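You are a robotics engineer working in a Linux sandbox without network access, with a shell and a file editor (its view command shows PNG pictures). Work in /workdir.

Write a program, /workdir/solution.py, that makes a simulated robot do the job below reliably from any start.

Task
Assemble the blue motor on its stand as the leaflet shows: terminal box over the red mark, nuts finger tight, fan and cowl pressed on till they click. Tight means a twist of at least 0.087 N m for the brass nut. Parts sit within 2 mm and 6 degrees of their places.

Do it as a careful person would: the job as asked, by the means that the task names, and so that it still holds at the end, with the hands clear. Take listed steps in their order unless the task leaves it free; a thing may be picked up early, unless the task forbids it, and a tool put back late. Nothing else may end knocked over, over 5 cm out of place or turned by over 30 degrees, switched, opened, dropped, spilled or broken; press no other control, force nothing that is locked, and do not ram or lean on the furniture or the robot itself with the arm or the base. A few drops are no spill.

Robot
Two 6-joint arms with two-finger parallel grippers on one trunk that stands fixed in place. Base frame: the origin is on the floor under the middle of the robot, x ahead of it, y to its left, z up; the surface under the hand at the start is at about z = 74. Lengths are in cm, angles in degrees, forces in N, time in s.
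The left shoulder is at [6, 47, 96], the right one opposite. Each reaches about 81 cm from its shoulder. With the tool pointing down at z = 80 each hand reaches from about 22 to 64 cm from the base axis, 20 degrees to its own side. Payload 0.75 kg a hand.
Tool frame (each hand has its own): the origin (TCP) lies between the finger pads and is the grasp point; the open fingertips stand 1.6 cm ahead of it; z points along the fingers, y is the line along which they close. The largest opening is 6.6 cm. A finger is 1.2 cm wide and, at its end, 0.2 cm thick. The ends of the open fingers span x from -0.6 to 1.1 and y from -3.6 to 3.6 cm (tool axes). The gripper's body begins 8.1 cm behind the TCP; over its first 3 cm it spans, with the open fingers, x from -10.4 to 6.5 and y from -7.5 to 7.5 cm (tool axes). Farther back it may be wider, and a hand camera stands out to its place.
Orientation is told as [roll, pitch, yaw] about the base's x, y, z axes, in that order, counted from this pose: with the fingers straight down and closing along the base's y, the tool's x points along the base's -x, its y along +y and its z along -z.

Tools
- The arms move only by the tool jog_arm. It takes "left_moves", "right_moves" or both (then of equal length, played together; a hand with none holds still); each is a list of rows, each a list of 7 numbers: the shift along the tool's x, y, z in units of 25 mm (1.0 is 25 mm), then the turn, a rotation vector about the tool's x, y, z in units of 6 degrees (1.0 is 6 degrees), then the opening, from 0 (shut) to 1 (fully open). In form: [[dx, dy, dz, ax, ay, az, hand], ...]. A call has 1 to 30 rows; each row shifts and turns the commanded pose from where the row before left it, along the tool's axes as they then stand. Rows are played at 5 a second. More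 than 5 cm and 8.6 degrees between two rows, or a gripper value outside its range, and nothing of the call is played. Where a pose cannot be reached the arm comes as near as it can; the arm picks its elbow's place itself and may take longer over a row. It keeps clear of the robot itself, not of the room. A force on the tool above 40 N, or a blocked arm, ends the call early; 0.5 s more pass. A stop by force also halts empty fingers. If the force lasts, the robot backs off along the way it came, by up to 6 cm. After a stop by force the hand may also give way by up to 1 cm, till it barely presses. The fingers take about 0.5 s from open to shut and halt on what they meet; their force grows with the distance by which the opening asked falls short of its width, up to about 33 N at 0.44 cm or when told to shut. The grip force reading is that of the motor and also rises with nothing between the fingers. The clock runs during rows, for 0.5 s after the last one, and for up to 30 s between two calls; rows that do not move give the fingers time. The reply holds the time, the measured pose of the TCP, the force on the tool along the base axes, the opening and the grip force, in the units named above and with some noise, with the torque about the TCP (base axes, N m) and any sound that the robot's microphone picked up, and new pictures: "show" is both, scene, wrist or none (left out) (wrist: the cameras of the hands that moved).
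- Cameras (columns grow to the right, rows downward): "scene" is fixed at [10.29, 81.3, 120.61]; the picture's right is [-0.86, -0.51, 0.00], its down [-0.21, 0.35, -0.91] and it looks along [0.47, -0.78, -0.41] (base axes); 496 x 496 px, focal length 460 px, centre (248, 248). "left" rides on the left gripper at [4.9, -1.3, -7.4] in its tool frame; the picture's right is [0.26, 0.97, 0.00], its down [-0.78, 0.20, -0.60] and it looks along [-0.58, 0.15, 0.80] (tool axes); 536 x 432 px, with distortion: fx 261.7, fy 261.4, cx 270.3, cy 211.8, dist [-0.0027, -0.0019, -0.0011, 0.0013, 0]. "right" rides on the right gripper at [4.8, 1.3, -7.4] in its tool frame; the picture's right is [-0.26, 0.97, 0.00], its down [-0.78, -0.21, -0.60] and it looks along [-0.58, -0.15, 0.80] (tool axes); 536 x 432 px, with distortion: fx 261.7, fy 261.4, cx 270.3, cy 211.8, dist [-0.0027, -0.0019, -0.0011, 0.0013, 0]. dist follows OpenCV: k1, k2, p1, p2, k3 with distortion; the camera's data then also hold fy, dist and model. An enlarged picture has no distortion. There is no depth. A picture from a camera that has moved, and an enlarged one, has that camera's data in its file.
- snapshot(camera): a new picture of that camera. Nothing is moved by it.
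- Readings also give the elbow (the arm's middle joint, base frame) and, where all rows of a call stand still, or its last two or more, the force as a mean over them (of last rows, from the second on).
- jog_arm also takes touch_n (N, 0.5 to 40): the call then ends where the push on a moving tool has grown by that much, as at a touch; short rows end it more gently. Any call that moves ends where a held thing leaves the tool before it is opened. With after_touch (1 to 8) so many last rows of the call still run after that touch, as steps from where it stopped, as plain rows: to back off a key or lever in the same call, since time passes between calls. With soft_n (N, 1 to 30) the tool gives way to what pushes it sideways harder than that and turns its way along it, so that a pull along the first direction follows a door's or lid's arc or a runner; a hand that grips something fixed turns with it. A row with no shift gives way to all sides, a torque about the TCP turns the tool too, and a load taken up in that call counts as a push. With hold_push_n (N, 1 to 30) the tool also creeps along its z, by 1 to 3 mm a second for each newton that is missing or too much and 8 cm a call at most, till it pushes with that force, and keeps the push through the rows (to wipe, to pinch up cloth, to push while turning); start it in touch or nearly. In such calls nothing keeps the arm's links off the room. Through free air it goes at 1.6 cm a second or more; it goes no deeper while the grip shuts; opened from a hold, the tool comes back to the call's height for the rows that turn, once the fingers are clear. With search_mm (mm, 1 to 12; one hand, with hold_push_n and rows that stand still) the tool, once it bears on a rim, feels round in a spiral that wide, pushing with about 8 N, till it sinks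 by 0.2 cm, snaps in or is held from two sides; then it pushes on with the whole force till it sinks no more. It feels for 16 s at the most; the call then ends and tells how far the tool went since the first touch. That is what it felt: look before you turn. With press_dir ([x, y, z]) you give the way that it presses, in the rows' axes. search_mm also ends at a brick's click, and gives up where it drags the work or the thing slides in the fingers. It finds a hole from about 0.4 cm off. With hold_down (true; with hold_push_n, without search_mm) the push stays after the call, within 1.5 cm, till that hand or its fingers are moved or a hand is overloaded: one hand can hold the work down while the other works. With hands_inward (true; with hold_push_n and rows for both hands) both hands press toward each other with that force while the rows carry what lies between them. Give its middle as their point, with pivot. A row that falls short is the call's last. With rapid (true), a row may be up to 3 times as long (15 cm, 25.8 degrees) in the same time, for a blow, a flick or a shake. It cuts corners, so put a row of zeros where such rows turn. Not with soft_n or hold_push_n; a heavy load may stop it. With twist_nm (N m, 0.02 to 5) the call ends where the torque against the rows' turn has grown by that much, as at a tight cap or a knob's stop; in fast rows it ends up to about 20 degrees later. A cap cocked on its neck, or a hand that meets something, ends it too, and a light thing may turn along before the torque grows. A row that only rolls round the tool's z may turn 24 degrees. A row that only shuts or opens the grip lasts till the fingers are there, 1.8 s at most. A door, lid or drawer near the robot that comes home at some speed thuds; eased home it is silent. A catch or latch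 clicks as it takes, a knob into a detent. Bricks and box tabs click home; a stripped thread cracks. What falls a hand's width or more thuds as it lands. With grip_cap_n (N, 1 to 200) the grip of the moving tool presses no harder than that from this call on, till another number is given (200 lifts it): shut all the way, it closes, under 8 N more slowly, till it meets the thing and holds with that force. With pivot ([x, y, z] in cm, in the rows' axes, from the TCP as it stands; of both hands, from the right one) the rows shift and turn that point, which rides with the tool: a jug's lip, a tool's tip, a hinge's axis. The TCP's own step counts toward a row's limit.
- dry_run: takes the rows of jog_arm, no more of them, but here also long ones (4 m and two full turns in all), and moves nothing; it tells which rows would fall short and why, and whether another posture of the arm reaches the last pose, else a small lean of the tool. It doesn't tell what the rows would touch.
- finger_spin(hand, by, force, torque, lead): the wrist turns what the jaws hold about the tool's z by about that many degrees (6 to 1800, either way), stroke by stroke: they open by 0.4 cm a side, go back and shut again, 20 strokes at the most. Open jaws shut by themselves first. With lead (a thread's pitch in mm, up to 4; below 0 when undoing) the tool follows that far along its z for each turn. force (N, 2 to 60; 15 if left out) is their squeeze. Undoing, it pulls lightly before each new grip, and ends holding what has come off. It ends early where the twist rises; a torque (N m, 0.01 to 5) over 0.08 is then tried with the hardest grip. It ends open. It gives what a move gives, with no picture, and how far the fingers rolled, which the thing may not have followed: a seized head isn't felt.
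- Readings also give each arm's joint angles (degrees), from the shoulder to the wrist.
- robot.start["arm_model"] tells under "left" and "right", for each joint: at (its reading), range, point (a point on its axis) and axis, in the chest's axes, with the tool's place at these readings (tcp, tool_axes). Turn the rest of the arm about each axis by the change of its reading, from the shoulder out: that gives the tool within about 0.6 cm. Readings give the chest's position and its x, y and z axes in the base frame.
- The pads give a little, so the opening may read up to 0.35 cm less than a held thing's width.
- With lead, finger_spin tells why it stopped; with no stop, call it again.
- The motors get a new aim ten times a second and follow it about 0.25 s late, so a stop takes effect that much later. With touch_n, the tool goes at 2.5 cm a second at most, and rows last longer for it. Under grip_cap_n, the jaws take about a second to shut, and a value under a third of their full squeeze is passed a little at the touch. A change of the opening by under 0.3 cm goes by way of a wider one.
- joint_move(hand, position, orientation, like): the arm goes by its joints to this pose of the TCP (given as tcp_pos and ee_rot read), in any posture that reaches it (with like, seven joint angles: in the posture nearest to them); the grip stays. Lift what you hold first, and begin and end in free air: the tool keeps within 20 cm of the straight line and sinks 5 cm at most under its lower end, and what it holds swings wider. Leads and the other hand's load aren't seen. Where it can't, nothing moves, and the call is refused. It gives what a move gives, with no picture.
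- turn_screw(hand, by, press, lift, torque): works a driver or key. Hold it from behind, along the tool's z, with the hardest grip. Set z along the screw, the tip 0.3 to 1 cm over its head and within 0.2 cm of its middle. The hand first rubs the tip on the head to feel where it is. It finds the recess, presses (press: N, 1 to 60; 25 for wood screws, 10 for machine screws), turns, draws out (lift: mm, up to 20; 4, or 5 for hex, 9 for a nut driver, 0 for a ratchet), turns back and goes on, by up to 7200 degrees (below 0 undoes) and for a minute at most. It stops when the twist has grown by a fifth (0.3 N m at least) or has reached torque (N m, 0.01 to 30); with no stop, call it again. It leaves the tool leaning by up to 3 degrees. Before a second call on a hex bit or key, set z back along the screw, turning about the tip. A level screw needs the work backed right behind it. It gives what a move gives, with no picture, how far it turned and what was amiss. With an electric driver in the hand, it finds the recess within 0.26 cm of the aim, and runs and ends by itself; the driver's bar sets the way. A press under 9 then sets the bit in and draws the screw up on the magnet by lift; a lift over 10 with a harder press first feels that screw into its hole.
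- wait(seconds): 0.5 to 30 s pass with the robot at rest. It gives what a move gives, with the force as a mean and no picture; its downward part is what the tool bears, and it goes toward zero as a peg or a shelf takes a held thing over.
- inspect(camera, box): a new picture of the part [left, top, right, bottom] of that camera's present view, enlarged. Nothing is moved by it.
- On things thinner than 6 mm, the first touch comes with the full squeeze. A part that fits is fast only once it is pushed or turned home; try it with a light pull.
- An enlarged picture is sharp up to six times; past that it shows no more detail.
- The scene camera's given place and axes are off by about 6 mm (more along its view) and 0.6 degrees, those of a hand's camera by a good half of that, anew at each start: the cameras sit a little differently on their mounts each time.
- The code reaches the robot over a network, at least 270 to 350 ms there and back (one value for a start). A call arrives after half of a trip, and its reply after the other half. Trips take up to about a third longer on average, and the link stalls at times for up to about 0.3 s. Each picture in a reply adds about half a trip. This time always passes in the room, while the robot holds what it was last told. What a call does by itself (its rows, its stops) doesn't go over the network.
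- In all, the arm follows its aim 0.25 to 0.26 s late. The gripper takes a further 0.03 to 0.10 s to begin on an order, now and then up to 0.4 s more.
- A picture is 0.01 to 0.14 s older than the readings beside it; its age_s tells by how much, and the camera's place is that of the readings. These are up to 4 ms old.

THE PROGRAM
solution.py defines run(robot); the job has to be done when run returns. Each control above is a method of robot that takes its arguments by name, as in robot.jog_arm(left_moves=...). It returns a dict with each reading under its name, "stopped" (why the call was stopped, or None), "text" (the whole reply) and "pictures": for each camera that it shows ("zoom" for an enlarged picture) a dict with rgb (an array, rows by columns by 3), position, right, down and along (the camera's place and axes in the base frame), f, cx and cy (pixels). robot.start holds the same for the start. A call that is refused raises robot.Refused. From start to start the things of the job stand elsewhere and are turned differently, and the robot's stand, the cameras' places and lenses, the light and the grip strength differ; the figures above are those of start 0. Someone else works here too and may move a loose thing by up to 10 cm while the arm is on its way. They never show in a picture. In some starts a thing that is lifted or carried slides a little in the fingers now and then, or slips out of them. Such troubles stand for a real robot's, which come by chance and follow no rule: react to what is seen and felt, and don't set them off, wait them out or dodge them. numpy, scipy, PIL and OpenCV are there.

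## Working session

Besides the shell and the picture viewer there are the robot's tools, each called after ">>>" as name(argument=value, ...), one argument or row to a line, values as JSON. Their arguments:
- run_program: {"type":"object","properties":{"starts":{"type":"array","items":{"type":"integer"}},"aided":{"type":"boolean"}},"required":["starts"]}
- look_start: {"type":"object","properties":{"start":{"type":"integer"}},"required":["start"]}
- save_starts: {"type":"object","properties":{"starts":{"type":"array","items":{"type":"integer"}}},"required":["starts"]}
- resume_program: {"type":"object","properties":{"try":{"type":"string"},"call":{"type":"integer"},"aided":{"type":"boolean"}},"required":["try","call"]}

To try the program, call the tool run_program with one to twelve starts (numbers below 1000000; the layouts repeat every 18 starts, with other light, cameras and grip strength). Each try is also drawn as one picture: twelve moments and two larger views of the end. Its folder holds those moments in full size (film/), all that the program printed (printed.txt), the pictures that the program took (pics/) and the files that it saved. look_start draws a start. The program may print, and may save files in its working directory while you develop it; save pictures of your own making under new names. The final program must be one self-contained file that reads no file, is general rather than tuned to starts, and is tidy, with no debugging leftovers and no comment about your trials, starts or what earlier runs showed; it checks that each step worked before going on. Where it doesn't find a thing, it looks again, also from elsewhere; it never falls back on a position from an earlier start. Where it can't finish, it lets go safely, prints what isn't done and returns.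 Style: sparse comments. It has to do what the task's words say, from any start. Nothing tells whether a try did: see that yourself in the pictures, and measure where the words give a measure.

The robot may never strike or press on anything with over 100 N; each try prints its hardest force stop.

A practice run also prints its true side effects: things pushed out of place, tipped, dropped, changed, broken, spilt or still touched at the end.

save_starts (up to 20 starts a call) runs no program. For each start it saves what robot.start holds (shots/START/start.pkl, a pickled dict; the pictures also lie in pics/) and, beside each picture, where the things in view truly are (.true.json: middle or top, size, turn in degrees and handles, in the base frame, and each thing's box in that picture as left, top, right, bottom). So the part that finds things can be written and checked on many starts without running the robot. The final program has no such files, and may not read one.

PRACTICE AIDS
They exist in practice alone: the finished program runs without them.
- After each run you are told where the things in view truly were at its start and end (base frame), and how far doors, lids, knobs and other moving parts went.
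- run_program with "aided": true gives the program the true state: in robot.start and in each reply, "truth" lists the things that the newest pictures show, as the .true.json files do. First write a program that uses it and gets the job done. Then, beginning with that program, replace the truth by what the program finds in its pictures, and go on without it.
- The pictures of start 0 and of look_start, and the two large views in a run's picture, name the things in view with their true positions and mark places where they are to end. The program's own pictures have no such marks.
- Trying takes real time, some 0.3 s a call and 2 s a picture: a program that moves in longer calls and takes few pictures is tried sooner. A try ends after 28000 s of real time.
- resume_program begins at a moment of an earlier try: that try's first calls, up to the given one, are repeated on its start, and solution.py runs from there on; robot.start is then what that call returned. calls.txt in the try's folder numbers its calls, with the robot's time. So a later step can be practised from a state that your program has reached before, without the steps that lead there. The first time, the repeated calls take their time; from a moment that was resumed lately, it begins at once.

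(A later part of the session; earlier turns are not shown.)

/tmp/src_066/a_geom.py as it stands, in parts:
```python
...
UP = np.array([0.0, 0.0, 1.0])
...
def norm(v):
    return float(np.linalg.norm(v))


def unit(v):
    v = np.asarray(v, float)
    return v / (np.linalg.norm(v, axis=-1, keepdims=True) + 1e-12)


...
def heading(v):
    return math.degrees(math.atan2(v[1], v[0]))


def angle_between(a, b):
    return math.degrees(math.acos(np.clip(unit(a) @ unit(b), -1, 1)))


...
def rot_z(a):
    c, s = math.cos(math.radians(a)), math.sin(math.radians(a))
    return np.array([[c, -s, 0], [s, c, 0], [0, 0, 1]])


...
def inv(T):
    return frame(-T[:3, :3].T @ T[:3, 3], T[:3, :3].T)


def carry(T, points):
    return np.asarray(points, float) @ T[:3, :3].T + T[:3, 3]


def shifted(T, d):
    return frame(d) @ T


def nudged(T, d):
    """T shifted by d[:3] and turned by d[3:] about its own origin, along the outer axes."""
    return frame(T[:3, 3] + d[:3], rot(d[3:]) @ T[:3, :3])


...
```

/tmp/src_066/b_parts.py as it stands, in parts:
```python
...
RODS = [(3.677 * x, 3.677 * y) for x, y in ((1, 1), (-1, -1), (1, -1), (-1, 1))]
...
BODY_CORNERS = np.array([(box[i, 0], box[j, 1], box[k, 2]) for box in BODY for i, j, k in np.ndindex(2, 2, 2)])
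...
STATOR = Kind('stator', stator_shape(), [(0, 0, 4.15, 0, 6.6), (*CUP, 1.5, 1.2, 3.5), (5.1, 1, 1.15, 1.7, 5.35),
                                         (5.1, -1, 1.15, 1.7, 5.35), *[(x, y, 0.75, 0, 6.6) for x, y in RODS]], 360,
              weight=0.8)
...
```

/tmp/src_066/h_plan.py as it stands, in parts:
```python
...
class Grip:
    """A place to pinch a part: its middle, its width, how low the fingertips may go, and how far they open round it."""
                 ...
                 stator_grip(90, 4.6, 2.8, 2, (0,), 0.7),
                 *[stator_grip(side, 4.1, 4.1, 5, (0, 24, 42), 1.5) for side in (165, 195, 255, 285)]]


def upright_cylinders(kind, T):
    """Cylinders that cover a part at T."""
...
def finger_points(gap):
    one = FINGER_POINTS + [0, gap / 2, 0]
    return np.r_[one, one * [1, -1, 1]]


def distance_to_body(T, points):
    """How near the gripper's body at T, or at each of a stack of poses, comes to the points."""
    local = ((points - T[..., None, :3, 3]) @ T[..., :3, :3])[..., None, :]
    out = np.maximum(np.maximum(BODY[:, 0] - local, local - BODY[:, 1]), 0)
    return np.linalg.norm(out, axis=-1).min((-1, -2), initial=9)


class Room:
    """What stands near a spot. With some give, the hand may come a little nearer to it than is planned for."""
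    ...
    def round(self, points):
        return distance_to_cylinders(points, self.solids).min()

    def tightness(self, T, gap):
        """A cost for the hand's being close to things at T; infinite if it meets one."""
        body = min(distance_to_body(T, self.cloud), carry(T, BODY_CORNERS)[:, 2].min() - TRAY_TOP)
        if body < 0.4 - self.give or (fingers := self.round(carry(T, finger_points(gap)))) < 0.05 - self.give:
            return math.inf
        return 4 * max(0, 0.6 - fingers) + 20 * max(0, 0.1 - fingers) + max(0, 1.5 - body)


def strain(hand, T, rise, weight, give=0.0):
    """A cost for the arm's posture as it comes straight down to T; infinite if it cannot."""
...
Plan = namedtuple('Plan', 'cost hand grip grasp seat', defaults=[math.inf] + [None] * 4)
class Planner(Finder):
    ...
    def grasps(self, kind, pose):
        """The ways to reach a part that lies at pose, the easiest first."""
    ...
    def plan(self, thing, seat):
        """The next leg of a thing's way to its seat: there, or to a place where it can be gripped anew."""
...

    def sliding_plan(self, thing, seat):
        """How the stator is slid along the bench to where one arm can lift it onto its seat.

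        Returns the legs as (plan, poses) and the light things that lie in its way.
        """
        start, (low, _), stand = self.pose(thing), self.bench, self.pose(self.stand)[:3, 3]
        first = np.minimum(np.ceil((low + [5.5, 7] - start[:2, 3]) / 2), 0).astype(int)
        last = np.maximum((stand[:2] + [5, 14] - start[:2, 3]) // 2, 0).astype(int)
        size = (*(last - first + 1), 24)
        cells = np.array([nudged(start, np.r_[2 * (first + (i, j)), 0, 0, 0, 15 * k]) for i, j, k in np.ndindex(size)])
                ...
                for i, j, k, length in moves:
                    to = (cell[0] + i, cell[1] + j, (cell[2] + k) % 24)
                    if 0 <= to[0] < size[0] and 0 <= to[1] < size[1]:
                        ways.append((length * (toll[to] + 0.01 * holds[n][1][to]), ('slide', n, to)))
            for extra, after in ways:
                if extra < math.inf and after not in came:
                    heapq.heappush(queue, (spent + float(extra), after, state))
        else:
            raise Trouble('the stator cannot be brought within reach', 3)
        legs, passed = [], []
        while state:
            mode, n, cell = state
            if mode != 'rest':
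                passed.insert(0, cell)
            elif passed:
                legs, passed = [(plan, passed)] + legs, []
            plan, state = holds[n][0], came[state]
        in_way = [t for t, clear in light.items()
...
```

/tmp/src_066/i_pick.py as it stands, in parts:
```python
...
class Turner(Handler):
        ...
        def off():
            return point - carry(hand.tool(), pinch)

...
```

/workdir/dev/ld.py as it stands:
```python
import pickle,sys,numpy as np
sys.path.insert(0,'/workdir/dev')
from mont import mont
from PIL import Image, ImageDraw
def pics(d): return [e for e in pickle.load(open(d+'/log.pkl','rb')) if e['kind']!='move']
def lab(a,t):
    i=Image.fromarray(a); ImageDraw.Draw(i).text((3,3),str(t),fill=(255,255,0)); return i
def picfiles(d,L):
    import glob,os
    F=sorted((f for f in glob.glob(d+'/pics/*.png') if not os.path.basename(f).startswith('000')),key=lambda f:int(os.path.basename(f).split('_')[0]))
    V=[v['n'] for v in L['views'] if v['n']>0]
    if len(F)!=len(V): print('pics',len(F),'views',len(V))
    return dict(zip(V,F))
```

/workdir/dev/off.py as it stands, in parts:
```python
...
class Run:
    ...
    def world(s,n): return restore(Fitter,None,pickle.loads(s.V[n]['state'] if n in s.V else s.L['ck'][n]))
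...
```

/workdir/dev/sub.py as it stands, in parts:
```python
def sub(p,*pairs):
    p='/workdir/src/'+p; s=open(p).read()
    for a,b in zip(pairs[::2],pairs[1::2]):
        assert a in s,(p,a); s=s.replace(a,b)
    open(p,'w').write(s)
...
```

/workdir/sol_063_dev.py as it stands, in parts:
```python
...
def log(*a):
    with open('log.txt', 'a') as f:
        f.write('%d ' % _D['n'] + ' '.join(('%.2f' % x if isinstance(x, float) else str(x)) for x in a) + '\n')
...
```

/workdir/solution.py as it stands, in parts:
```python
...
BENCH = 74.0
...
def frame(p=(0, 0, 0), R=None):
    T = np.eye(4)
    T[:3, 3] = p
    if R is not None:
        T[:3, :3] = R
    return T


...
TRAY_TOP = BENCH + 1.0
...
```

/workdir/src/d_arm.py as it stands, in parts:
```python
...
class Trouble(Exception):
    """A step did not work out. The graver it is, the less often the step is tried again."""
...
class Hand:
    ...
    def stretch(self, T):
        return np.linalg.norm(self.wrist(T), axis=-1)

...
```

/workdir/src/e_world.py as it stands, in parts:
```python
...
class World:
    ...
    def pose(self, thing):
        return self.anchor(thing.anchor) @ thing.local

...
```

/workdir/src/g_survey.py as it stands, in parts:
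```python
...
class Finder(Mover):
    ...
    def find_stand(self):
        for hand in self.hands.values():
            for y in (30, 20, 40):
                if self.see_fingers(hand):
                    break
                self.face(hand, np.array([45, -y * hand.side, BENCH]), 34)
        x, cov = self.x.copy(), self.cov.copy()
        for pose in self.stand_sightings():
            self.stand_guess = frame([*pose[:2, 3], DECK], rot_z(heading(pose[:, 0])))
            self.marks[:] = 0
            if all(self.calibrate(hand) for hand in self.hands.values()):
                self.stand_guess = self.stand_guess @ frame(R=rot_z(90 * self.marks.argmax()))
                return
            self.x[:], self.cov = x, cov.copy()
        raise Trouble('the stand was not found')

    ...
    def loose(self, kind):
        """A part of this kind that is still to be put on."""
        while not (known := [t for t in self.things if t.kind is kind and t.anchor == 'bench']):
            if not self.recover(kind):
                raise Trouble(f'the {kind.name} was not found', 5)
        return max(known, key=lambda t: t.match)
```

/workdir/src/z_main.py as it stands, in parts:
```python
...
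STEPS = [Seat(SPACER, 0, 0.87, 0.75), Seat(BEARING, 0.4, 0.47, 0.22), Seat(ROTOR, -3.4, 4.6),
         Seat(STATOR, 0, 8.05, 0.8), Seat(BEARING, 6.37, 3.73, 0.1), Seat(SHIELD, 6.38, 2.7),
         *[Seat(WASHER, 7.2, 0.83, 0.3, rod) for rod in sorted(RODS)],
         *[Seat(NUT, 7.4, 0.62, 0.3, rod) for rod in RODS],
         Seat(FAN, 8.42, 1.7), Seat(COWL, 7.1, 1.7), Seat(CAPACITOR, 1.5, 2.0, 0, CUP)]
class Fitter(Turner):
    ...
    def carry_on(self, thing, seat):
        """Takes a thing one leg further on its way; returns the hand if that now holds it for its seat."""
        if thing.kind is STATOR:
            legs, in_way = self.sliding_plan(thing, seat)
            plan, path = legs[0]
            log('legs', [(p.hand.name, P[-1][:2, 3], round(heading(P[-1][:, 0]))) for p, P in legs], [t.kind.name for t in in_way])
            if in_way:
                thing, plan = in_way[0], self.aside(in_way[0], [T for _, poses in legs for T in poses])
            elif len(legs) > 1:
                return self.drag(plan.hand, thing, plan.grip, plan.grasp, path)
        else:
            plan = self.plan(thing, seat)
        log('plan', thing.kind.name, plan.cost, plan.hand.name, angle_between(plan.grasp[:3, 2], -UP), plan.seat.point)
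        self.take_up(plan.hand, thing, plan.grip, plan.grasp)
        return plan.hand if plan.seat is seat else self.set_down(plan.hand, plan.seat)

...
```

```bash
cd /workdir; python - <<'E'
exec(open('/workdir/dev/sub.py').read())
sub('h_plan.py',"""(165, 195, 255, 285)]]
""","""(165, 195, 255, 285)]]
TOWING_GRIPS = [Grip((x, y, 0.55), 1.48, 0.15, 0.2, heading((-x, -y)) + np.array([-15, 0, 15]), range(30, 61, 5),
                     slack=1.3, loose=1.3) for x, y in RODS]
""","""            raise Trouble('the stator cannot be brought within reach', 3)
""","""            return [self.towing_leg(thing, seat)], []
""","""    def sliding_plan(self, thing, seat):
""","""    def towing_leg(self, thing, seat):
        \"\"\"How a stator that stands too far out for a grip on its wall is pulled nearer by a lug at its foot.\"\"\"
        def clearance(pose):
            return room.round(carry(pose, thing.kind.cloud) + UP)

        start, legs = self.pose(thing), []
        room = Room(self, start[:3, 3], thing)
        for hand, grip, veer in product(self.hands.values(), TOWING_GRIPS, (0, 25, -25)):
            way, path = rot_z(veer) @ unit(start[:3, :3] @ grip.point * [1, 1, 0]), [start]
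            while len(path) < 6 and clearance(shifted(path[-1], way)) >= min(0.8, clearance(start)):
                path.append(shifted(path[-1], way))
            gain = norm(start[:3, 3] - hand.shoulder) - norm(path[-1][:3, 3] - hand.shoulder)
            for grasp in grip.grasps if gain > 1 else ():
                cost = float(strain(hand, start @ grasp, thing.kind.height + 1, 0.3)) + abs(veer) / 25 - gain
                if cost < math.inf:
                    cost += max(room.tightness(T @ grasp, grip.gap) for T in path)
                if cost < math.inf:
                    legs.append((Plan(cost, hand, grip, grasp, seat), path))
        if not legs:
            raise Trouble('the stator cannot be brought within reach', 3)
        return min(legs, key=lambda leg: leg[0].cost)

    def sliding_plan(self, thing, seat):
""")
sub('z_main.py',"elif len(legs) > 1:","elif len(legs) > 1 or plan.grip in TOWING_GRIPS:")
E
cat > dev/t95.py <<'E'
exec(open('/workdir/dev/off.py').read())
import time
g=TOWING_GRIPS[0]; print(g.point)
for T in g.grasps[::2]:
    P=carry(T,finger_points(g.gap)); P2=carry(T,finger_points(g.width)); print(T[:3,2].round(2), 'bodyz',carry(T,BODY_CORNERS)[:,2].min().round(1),'rmin',np.hypot(*P[P[:,2]<7][:,:2].T).min().round(2),np.hypot(*P2[P2[:,2]<7][:,:2].T).min().round(2),'zmin',P[:,2].min().round(2),'body-stator',np.round(distance_to_body(T,STATOR.cloud),1), carry(inv(T),g.point).round(2))
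R=Run('062_start245'); w=R.world(186)
st=w.loose(STATOR); L0=st.local.copy()
for d in ([5.2,-1.5,0,0,0,-7],[7,-2,0,0,0,20],[6,3,0,0,0,-30]):
    st.local=nudged(L0,np.array(d,float))
    for k in range(3):
        t=time.time()
        try: legs,iw=w.sliding_plan(st,STEPS[3])
        except Trouble as e: print(d,e,time.time()-t); break
        print(d,[(p.hand.name,round(p.grip.width,2),round(p.cost,1),round(angle_between(p.grasp[:3,2],-UP)),P[-1][:2,3].round(1)) for p,P in legs],[t.kind.name for t in iw],round(time.time()-t,1))
        if legs[0][0].grip not in TOWING_GRIPS: break
        st.local=legs[0][1][-1]
E
python dev/t95.py; sed -n 80,91p src/h_plan.py; cat build.py | head -30
```

```text
[3.68 3.68 0.55]
[-0.43 -0.25 -0.87] bodyz 4.0 rmin 4.39 4.41 zmin 0.19 body-stator 3.1 [ 0.45 -0.    1.38]
[-0.25 -0.43 -0.87] bodyz 4.0 rmin 4.39 4.41 zmin 0.19 body-stator 3.1 [0.45 0.   1.38]
[-0.41 -0.41 -0.82] bodyz 3.2 rmin 4.77 4.62 zmin 0.18 body-stator 3.3 [0.47 0.   1.38]
[-0.56 -0.32 -0.77] bodyz 2.4 rmin 4.39 4.41 zmin 0.18 body-stator 3.6 [0.49 0.   1.38]
[-0.32 -0.56 -0.77] bodyz 2.4 rmin 4.39 4.41 zmin 0.18 body-stator 3.6 [0.49 0.   1.38]
[-0.5  -0.5  -0.71] bodyz 1.6 rmin 4.78 4.64 zmin 0.18 body-stator 3.9 [0.51 0.   1.38]
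[-0.66 -0.38 -0.64] bodyz 0.8 rmin 4.42 4.44 zmin 0.19 body-stator 4.2 [ 0.53 -0.    1.38]
[-0.38 -0.66 -0.64] bodyz 0.8 rmin 4.42 4.44 zmin 0.19 body-stator 4.2 [0.53 0.   1.38]
[-0.58 -0.58 -0.57] bodyz -0.1 rmin 4.83 4.68 zmin 0.2 body-stator 4.7 [ 0.55 -0.    1.38]
[-0.75 -0.43 -0.5 ] bodyz -0.9 rmin 4.48 4.51 zmin 0.22 body-stator 5.0 [ 0.56 -0.    1.38]
[-0.43 -0.75 -0.5 ] bodyz -0.9 rmin 4.48 4.51 zmin 0.22 body-stator 5.0 [0.56 0.   1.38]
[5.2, -1.5, 0, 0, 0, -7] [('right', 1.48, np.float64(-0.7), 30, array([59.7, -3.8]))] [] 1.9
[5.2, -1.5, 0, 0, 0, -7] [('right', 2.15, 1.5, 42, array([33.7,  4.2])), ('left', 4.15, 0.0, 20, array([33.7,  4.2]))] [] 3.3
[7, -2, 0, 0, 0, 20] the stator cannot be brought within reach 1.8253092765808105
[6, 3, 0, 0, 0, -30] the stator cannot be brought within reach 1.744250774383545


class Room:
    """What stands near a spot. With some give, the hand may come a little nearer to it than is planned for."""

    def __init__(self, world, spot, without, give=0.0):
        self.give = give
        things = [t for t in [world.stand] + world.things if t is not without and t.anchor not in world.hands]
        solids = np.concatenate([upright_cylinders(t.kind, world.pose(t)) for t in things] +
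                                [np.array(world.trays + [(0, 0, 500, 0, BENCH)]) - [0, 0, 0, 0, 0.3]])
        cloud = np.concatenate([carry(world.pose(t), t.kind.cloud) for t in things])
        self.solids = solids[np.hypot(*(solids[:, :2] - spot[:2]).T) - solids[:, 2] < 15]
"""build.py [final] | [exp.py] [run call]"""
import sys,glob,pickle,zlib,base64,re
src=''.join(open(f).read() for f in sorted(glob.glob('/workdir/src/*.py')))
a=sys.argv[1:]
if a==['final']:
    src=''.join(l for l in src.splitlines(True) if not re.match(r'\s*(log|checkpoint|keep)\(',l))
else:
    src+=open('/workdir/dev/hooks.py').read()
    if a and a[0].endswith('.py'): src+='\n'+open(a.pop(0)).read()
    elif a: src+='\ndef experiment(robot, w):\n    try: w.finish()\n    finally: w.leave()\n'
    if a:
        d=glob.glob('/workdir/runs/%03d_*%s'%(int(a[0].split('s')[0]),'start'+a[0].split('s')[1] if 's' in a[0] else ''))[0]
        src+='\n_STATE = %r\n'%base64.b64encode(zlib.compress(pickle.load(open(d+'/log.pkl','rb'))['ck'][int(a[1])])).decode()
        src+='_D["n"] = %d\n'%int(a[-1])
compile(src,'solution.py','exec'); open('/workdir/solution.py','w').write(src); print(len(src.splitlines()),'lines')
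```

```bash
cd /workdir; cat > dev/t98.py <<'E'
exec(open('/workdir/dev/off.py').read())
R=Run('062_start245'); w=R.world(186)
st=w.loose(STATOR); L0=st.local.copy()
for d in ([7,-2,0,0,0,20],[6,3,0,0,0,-30]):
    st.local=start=nudged(L0,np.array(d,float)); room=Room(w,start[:3,3],st)
    for hand,grip in product(w.hands.values(),TOWING_GRIPS):
        way=unit(start[:3,:3]@grip.point*[1,1,0]); gain=norm(start[:3,3]-hand.shoulder)-norm(start[:3,3]+5*way-hand.shoulder)
        if gain>1:
            print(d,hand.name,way.round(1),round(gain,1),[round(room.round(carry(shifted(start,way*k),STATOR.cloud)+UP),1) for k in range(6)])
            print('   ',[(round(float(hand.stretch(start@g))),round(min(99,float(strain(hand,start@g,7.6,0.3)))),round(min(99,room.tightness(start@g,grip.gap))),round(min(99,room.tightness(shifted(start@g,5*way),grip.gap)))) for g in grip.grasps[:12]])
E
python dev/t98.py; python - <<'E'
import json
print(json.load(open('/workdir/runs/067_start307/pics/003_zoom.json')))
E
sed -n 1,14p runs/067_start307/calls.txt | tr '\n' ';'
```

```text
[7, -2, 0, 0, 0, 20] left [-0.9  0.5  0. ] 4.7 [np.float64(1.2), np.float64(1.2), np.float64(1.2), np.float64(1.2), np.float64(1.2), np.float64(1.2)]
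    [(62, 99, 99, 99), (62, 99, 99, 99), (63, 99, 99, 99), (60, 99, 99, 99), (60, 99, 99, 99), (61, 99, 99, 99), (59, 99, 99, 99), (59, 99, 99, 99), (60, 99, 99, 99), (57, 99, 99, 99), (58, 99, 99, 99), (59, 99, 99, 99)]
[7, -2, 0, 0, 0, 20] right [-0.9  0.5  0. ] 1.7 [np.float64(1.2), np.float64(1.2), np.float64(1.2), np.float64(1.2), np.float64(1.2), np.float64(1.2)]
    [(73, 99, 99, 99), (70, 99, 99, 99), (68, 99, 99, 99), (73, 99, 99, 99), (70, 99, 99, 99), (67, 99, 99, 99), (74, 99, 99, 99), (70, 99, 99, 99), (67, 99, 99, 99), (74, 99, 99, 99), (70, 99, 99, 99), (66, 99, 99, 99)]
[7, -2, 0, 0, 0, 20] right [-0.5 -0.9  0. ] 4.4 [np.float64(1.2), np.float64(1.2), np.float64(1.2), np.float64(1.2), np.float64(1.2), np.float64(1.2)]
    [(60, 99, 2, 99), (61, 99, 2, 99), (62, 99, 2, 99), (58, 99, 99, 99), (60, 99, 99, 99), (61, 99, 99, 99), (57, 4, 99, 99), (58, 99, 99, 99), (60, 99, 99, 99), (56, 6, 99, 99), (57, 5, 99, 99), (60, 99, 99, 99)]
[6, 3, 0, 0, 0, -30] left [-0.2  1.   0. ] 3.4 [np.float64(1.1), np.float64(0.7), np.float64(0.6), np.float64(0.5), np.float64(0.7), np.float64(0.5)]
    [(65, 99, 1, 2), (63, 99, 1, 2), (61, 99, 1, 99), (65, 99, 1, 99), (62, 99, 1, 99), (60, 99, 99, 99), (64, 99, 1, 99), (61, 99, 1, 99), (59, 99, 99, 99), (64, 99, 2, 99), (60, 99, 2, 99), (58, 99, 99, 99)]
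[6, 3, 0, 0, 0, -30] left [-1.  -0.2  0. ] 3.2 [np.float64(1.1), np.float64(0.2), np.float64(-0.6), np.float64(-1.4), np.float64(-1.4), np.float64(-1.4)]
    [(61, 99, 99, 99), (63, 99, 99, 2), (66, 99, 2, 1), (60, 99, 99, 99), (63, 99, 99, 1), (65, 99, 2, 1), (59, 99, 99, 99), (62, 99, 99, 1), (65, 99, 2, 1), (58, 99, 99, 99), (61, 99, 99, 2), (65, 99, 2, 2)]
[6, 3, 0, 0, 0, -30] right [ 0.2 -1.   0. ] 2.4 [np.float64(1.1), np.float64(1.2), np.float64(1.2), np.float64(1.2), np.float64(1.2), np.float64(1.2)]
    [(68, 99, 1, 1), (71, 99, 1, 1), (73, 99, 1, 1), (67, 99, 1, 1), (70, 99, 1, 1), (73, 99, 1, 1), (67, 99, 1, 1), (70, 99, 1, 1), (73, 99, 1, 1), (66, 99, 2, 2), (69, 99, 2, 2), (73, 99, 2, 2)]
[6, 3, 0, 0, 0, -30] right [-1.  -0.2  0. ] 4.1 [np.float64(1.1), np.float64(0.2), np.float64(-0.6), np.float64(-1.4), np.float64(-1.4), np.float64(-1.4)]
    [(66, 99, 99, 99), (65, 99, 99, 2), (63, 99, 2, 1), (66, 99, 99, 99), (63, 99, 99, 1), (62, 99, 2, 1), (65, 99, 99, 99), (62, 99, 99, 1), (61, 99, 2, 1), (64, 99, 99, 99), (61, 99, 99, 2), (59, 99, 2, 2)]
{'position': [9.67, -113.53, 114.67], 'right': [0.9522, -0.3055, 0.0], 'down': [-0.0685, -0.2135, -0.9745], 'along': [0.2978, 0.9279, -0.2242], 'f': 1438.1, 'cx': 238.5, 'cy': 156.2, 'age_s': 0.09}
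1 0.3 s inspect;2 1.1 s inspect;3 1.9 s inspect;4 4.4 s joint_move;5 8.4 s jog_arm;6 9.4 s joint_move;7 12.2 s jog_arm;8 12.4 s snapshot;9 17.6 s jog_arm;10 17.9 s inspect;11 20.6 s jog_arm;12 20.9 s inspect;13 23.5 s jog_arm;14 23.8 s inspect;
```

```bash
cd /workdir; grep -n "TRAY_TOP" src/*.py | head -2 | cut -c1-170; python - <<'E'
exec(open('/workdir/dev/sub.py').read())
sub('h_plan.py',"def tightness(self, T, gap):","def tightness(self, T, gap, floor=TRAY_TOP):","carry(T, BODY_CORNERS)[:, 2].min() - TRAY_TOP)","carry(T, BODY_CORNERS)[:, 2].min() - floor)",
"room.tightness(T @ grasp, grip.gap) for T in path","room.tightness(T @ grasp, grip.gap, BENCH + 1.6) for T in path","range(30, 61, 5)","(25, 30, 35, 40)")
sub('g_survey.py',"""                self.stand_guess = self.stand_guess @ frame(R""","""                log('marks', self.marks)
                self.stand_guess = self.stand_guess @ frame(R""")
E
python dev/t95.py | tail -6 | cut -c1-200; python build.py; echo "del STEPS[4:]" >> solution.py
```

```text
src/b_parts.py:6:TRAY_TOP = BENCH + 1.0
src/b_parts.py:156:SMALL_LEVELS = (TRAY_TOP, BENCH)
[-0.29 -0.5  -0.82] bodyz 3.2 rmin 4.38 4.4 zmin 0.18 body-stator 3.3 [0.47 0.   1.38]
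[-0.45 -0.45 -0.77] bodyz 2.4 rmin 4.77 4.62 zmin 0.18 body-stator 3.6 [0.49 0.   1.38]
[5.2, -1.5, 0, 0, 0, -7] [('right', 1.48, np.float64(-0.7), 30, array([59.7, -3.8]))] [] 1.9
[5.2, -1.5, 0, 0, 0, -7] [('right', 2.15, 1.5, 42, array([33.7,  4.2])), ('left', 4.15, 0.0, 20, array([33.7,  4.2]))] [] 2.9
[7, -2, 0, 0, 0, 20] the stator cannot be brought within reach 1.585005760192871
[6, 3, 0, 0, 0, -30] the stator cannot be brought within reach 1.4785304069519043
2403 lines
```

>>> run_program(
  starts=[307,317],
  aided=true,
)

```text
start 307: the program ran to its end; ended at 416 s after 226 calls; force stops 0; side effects: none; picture: runs/068_start307/film.png
truly, at the start (base frame, cm): rotor middle [56.7, 37.6, 76.0], turned -174.0 degrees; spacer ring middle [32.7, 34.1, 75.9], turned -88.0 degrees; ball bearing middle [32.6, 28.1, 75.4], turned -88.0 degrees; ball bearing middle [32.8, 22.1, 75.4], turned -88.0 degrees; stator middle [56.3, -22.5, 77.3], turned -91.0 degrees; end shield middle [40.0, -12.8, 75.1], turned 5.0 degrees; run capacitor middle [32.2, 2.2, 76.6], turned 110.0 degrees; tie rod washer middle [36.5, 35.5, 76.0], turned -88.0 degrees; tie rod washer middle [36.7, 30.7, 76.0], turned -88.0 degrees; tie rod washer middle [36.9, 25.9, 76.0], turned -88.0 degrees; tie rod washer middle [37.1, 21.1, 76.0], turned -88.0 degrees; cooling fan middle [45.1, 35.8, 75.0], turned -70.0 degrees; fan cowl middle [35.9, -28.1, 76.1], turned -7.0 degrees; brass nut middle [28.5, 34.3, 75.5], turned 42.0 degrees; brass nut middle [28.7, 30.4, 75.5], turned -71.0 degrees; brass nut middle [28.9, 25.6, 75.5], turned -54.0 degrees
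truly, at the end (base frame, cm): rotor middle [44.5, 3.0, 81.5], turned 148.0 degrees; spacer ring middle [44.5, 3.0, 78.3], turned -103.0 degrees; ball bearing middle [44.6, 3.0, 78.9], turned -91.0 degrees; ball bearing middle [32.8, 22.1, 75.4], turned -88.0 degrees; stator middle [43.7, 1.7, 81.4], turned -90.0 degrees; end shield middle [40.0, -12.8, 75.1], turned 5.0 degrees; run capacitor middle [32.2, 2.2, 76.6], turned 110.0 degrees; tie rod washer middle [36.4, 35.4, 76.0], turned -88.0 degrees; tie rod washer middle [36.6, 30.6, 76.0], turned -88.0 degrees; tie rod washer middle [36.8, 25.9, 76.0], turned -87.0 degrees; tie rod washer middle [37.1, 21.0, 76.0], turned -87.0 degrees; cooling fan middle [45.1, 35.8, 75.0], turned -70.0 degrees; fan cowl middle [35.9, -28.1, 76.1], turned -7.0 degrees; brass nut middle [28.5, 34.2, 75.5], turned 43.0 degrees; brass nut middle [28.6, 30.3, 75.5], turned -70.0 degrees; brass nut middle [28.9, 25.5, 75.5], turned -53.0 degrees
The motor is assembled.

start 317: the program ran to its end; ended at 474 s after 255 calls; force stops 0; side effects: none; picture: runs/068_start317/film.png
truly, at the start (base frame, cm): rotor middle [52.2, 33.8, 80.7], turned -65.0 degrees; spacer ring middle [40.5, 41.8, 75.9], turned -106.0 degrees; ball bearing middle [38.4, 36.2, 75.4], turned -106.0 degrees; ball bearing middle [36.8, 30.4, 75.4], turned -106.0 degrees; stator middle [56.9, 1.2, 77.3], turned 175.0 degrees; end shield middle [36.4, 0.0, 75.1], turned -41.0 degrees; run capacitor middle [45.3, -16.6, 76.6], turned -115.0 degrees; tie rod washer middle [44.5, 41.9, 76.0], turned -106.0 degrees; tie rod washer middle [43.2, 37.3, 76.0], turned -106.0 degrees; tie rod washer middle [41.8, 32.7, 76.0], turned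 -106.0 degrees; tie rod washer middle [40.4, 28.1, 76.0], turned -106.0 degrees; cooling fan middle [65.3, 43.3, 75.0], turned -92.0 degrees; fan cowl middle [54.6, -16.1, 76.1], turned -11.0 degrees; brass nut middle [36.8, 44.2, 75.5], turned -106.0 degrees; brass nut middle [35.5, 39.6, 75.5], turned -89.0 degrees; brass nut middle [34.1, 35.0, 75.5], turned -72.0 degrees
truly, at the end (base frame, cm): rotor middle [49.7, 13.0, 81.5], turned -80.0 degrees; ball bearing middle [38.4, 36.2, 75.4], turned -106.0 degrees; ball bearing middle [49.7, 13.0, 78.9], turned -106.0 degrees; stator middle [48.8, 11.5, 81.4], turned -90.0 degrees; end shield middle [32.6, -17.5, 75.1], turned -60.0 degrees; run capacitor middle [45.3, -16.6, 76.6], turned -115.0 degrees; tie rod washer middle [41.8, 32.7, 76.0], turned -106.0 degrees; tie rod washer middle [40.4, 28.1, 76.0], turned -106.0 degrees; fan cowl middle [54.6, -16.1, 76.1], turned -11.0 degrees; brass nut middle [36.8, 44.2, 75.5], turned -106.0 degrees; brass nut middle [35.5, 39.6, 75.5], turned -89.0 degrees; brass nut middle [34.1, 35.0, 75.5], turned -72.0 degrees; brass nut middle [32.8, 30.4, 75.5], turned -55.0 degrees; new brush unit middle [36.5, -43.8, 75.6], turned -82.0 degrees; new brush unit middle [36.5, -48.2, 75.6], turned -90.0 degrees; spares tray middle [36.6, -46.0, 74.4], turned -86.0 degrees
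The motor is assembled.
```

```bash
cd /workdir; python - <<'E'
exec(open('/workdir/dev/sub.py').read())
sub('h_plan.py',"def tightness(self, T, gap, floor=TRAY_TOP):","def tightness(self, T, gap):","carry(T, BODY_CORNERS)[:, 2].min() - floor)","carry(T, BODY_CORNERS)[:, 2].min() - TRAY_TOP)",
"room.tightness(T @ grasp, grip.gap, BENCH + 1.6) for T in path","room.tightness(T @ grasp, grip.gap) for T in path")
E
grep -h "marks\|legs\|TROUBLE\|gap .* for 1.48" runs/068_*/log.txt | cut -c1-140; python build.py final; python dev/lint.py; python -c "import solution; print(len(solution.STEPS))"; cp solution.py final_069.py
```

```text
34 marks [11.65  0.22  0.26  1.18]
171 legs [('right', array([ 51.08, -25.31]), 134), ('right', array([ 51.08, -25.31]), 134)] []
186 legs [('right', array([ 51.3 , -24.82]), 135)] []
31 marks [11.57  0.24  0.25  0.25]
161 legs [('right', array([34.7 ,  4.52]), 175), ('left', array([34.7 ,  4.52]), 175)] ['end shield']
184 legs [('right', array([34.7 ,  4.52]), 175), ('left', array([34.7 ,  4.52]), 175)] []
200 legs [('right', array([33.9 ,  6.05]), -155), ('left', array([33.9 ,  6.05]), -155)] []
212 legs [('left', array([33.54,  6.4 ]), -155)] []
2259 lines
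attrs never read set()
0 long; >125: []
17
```

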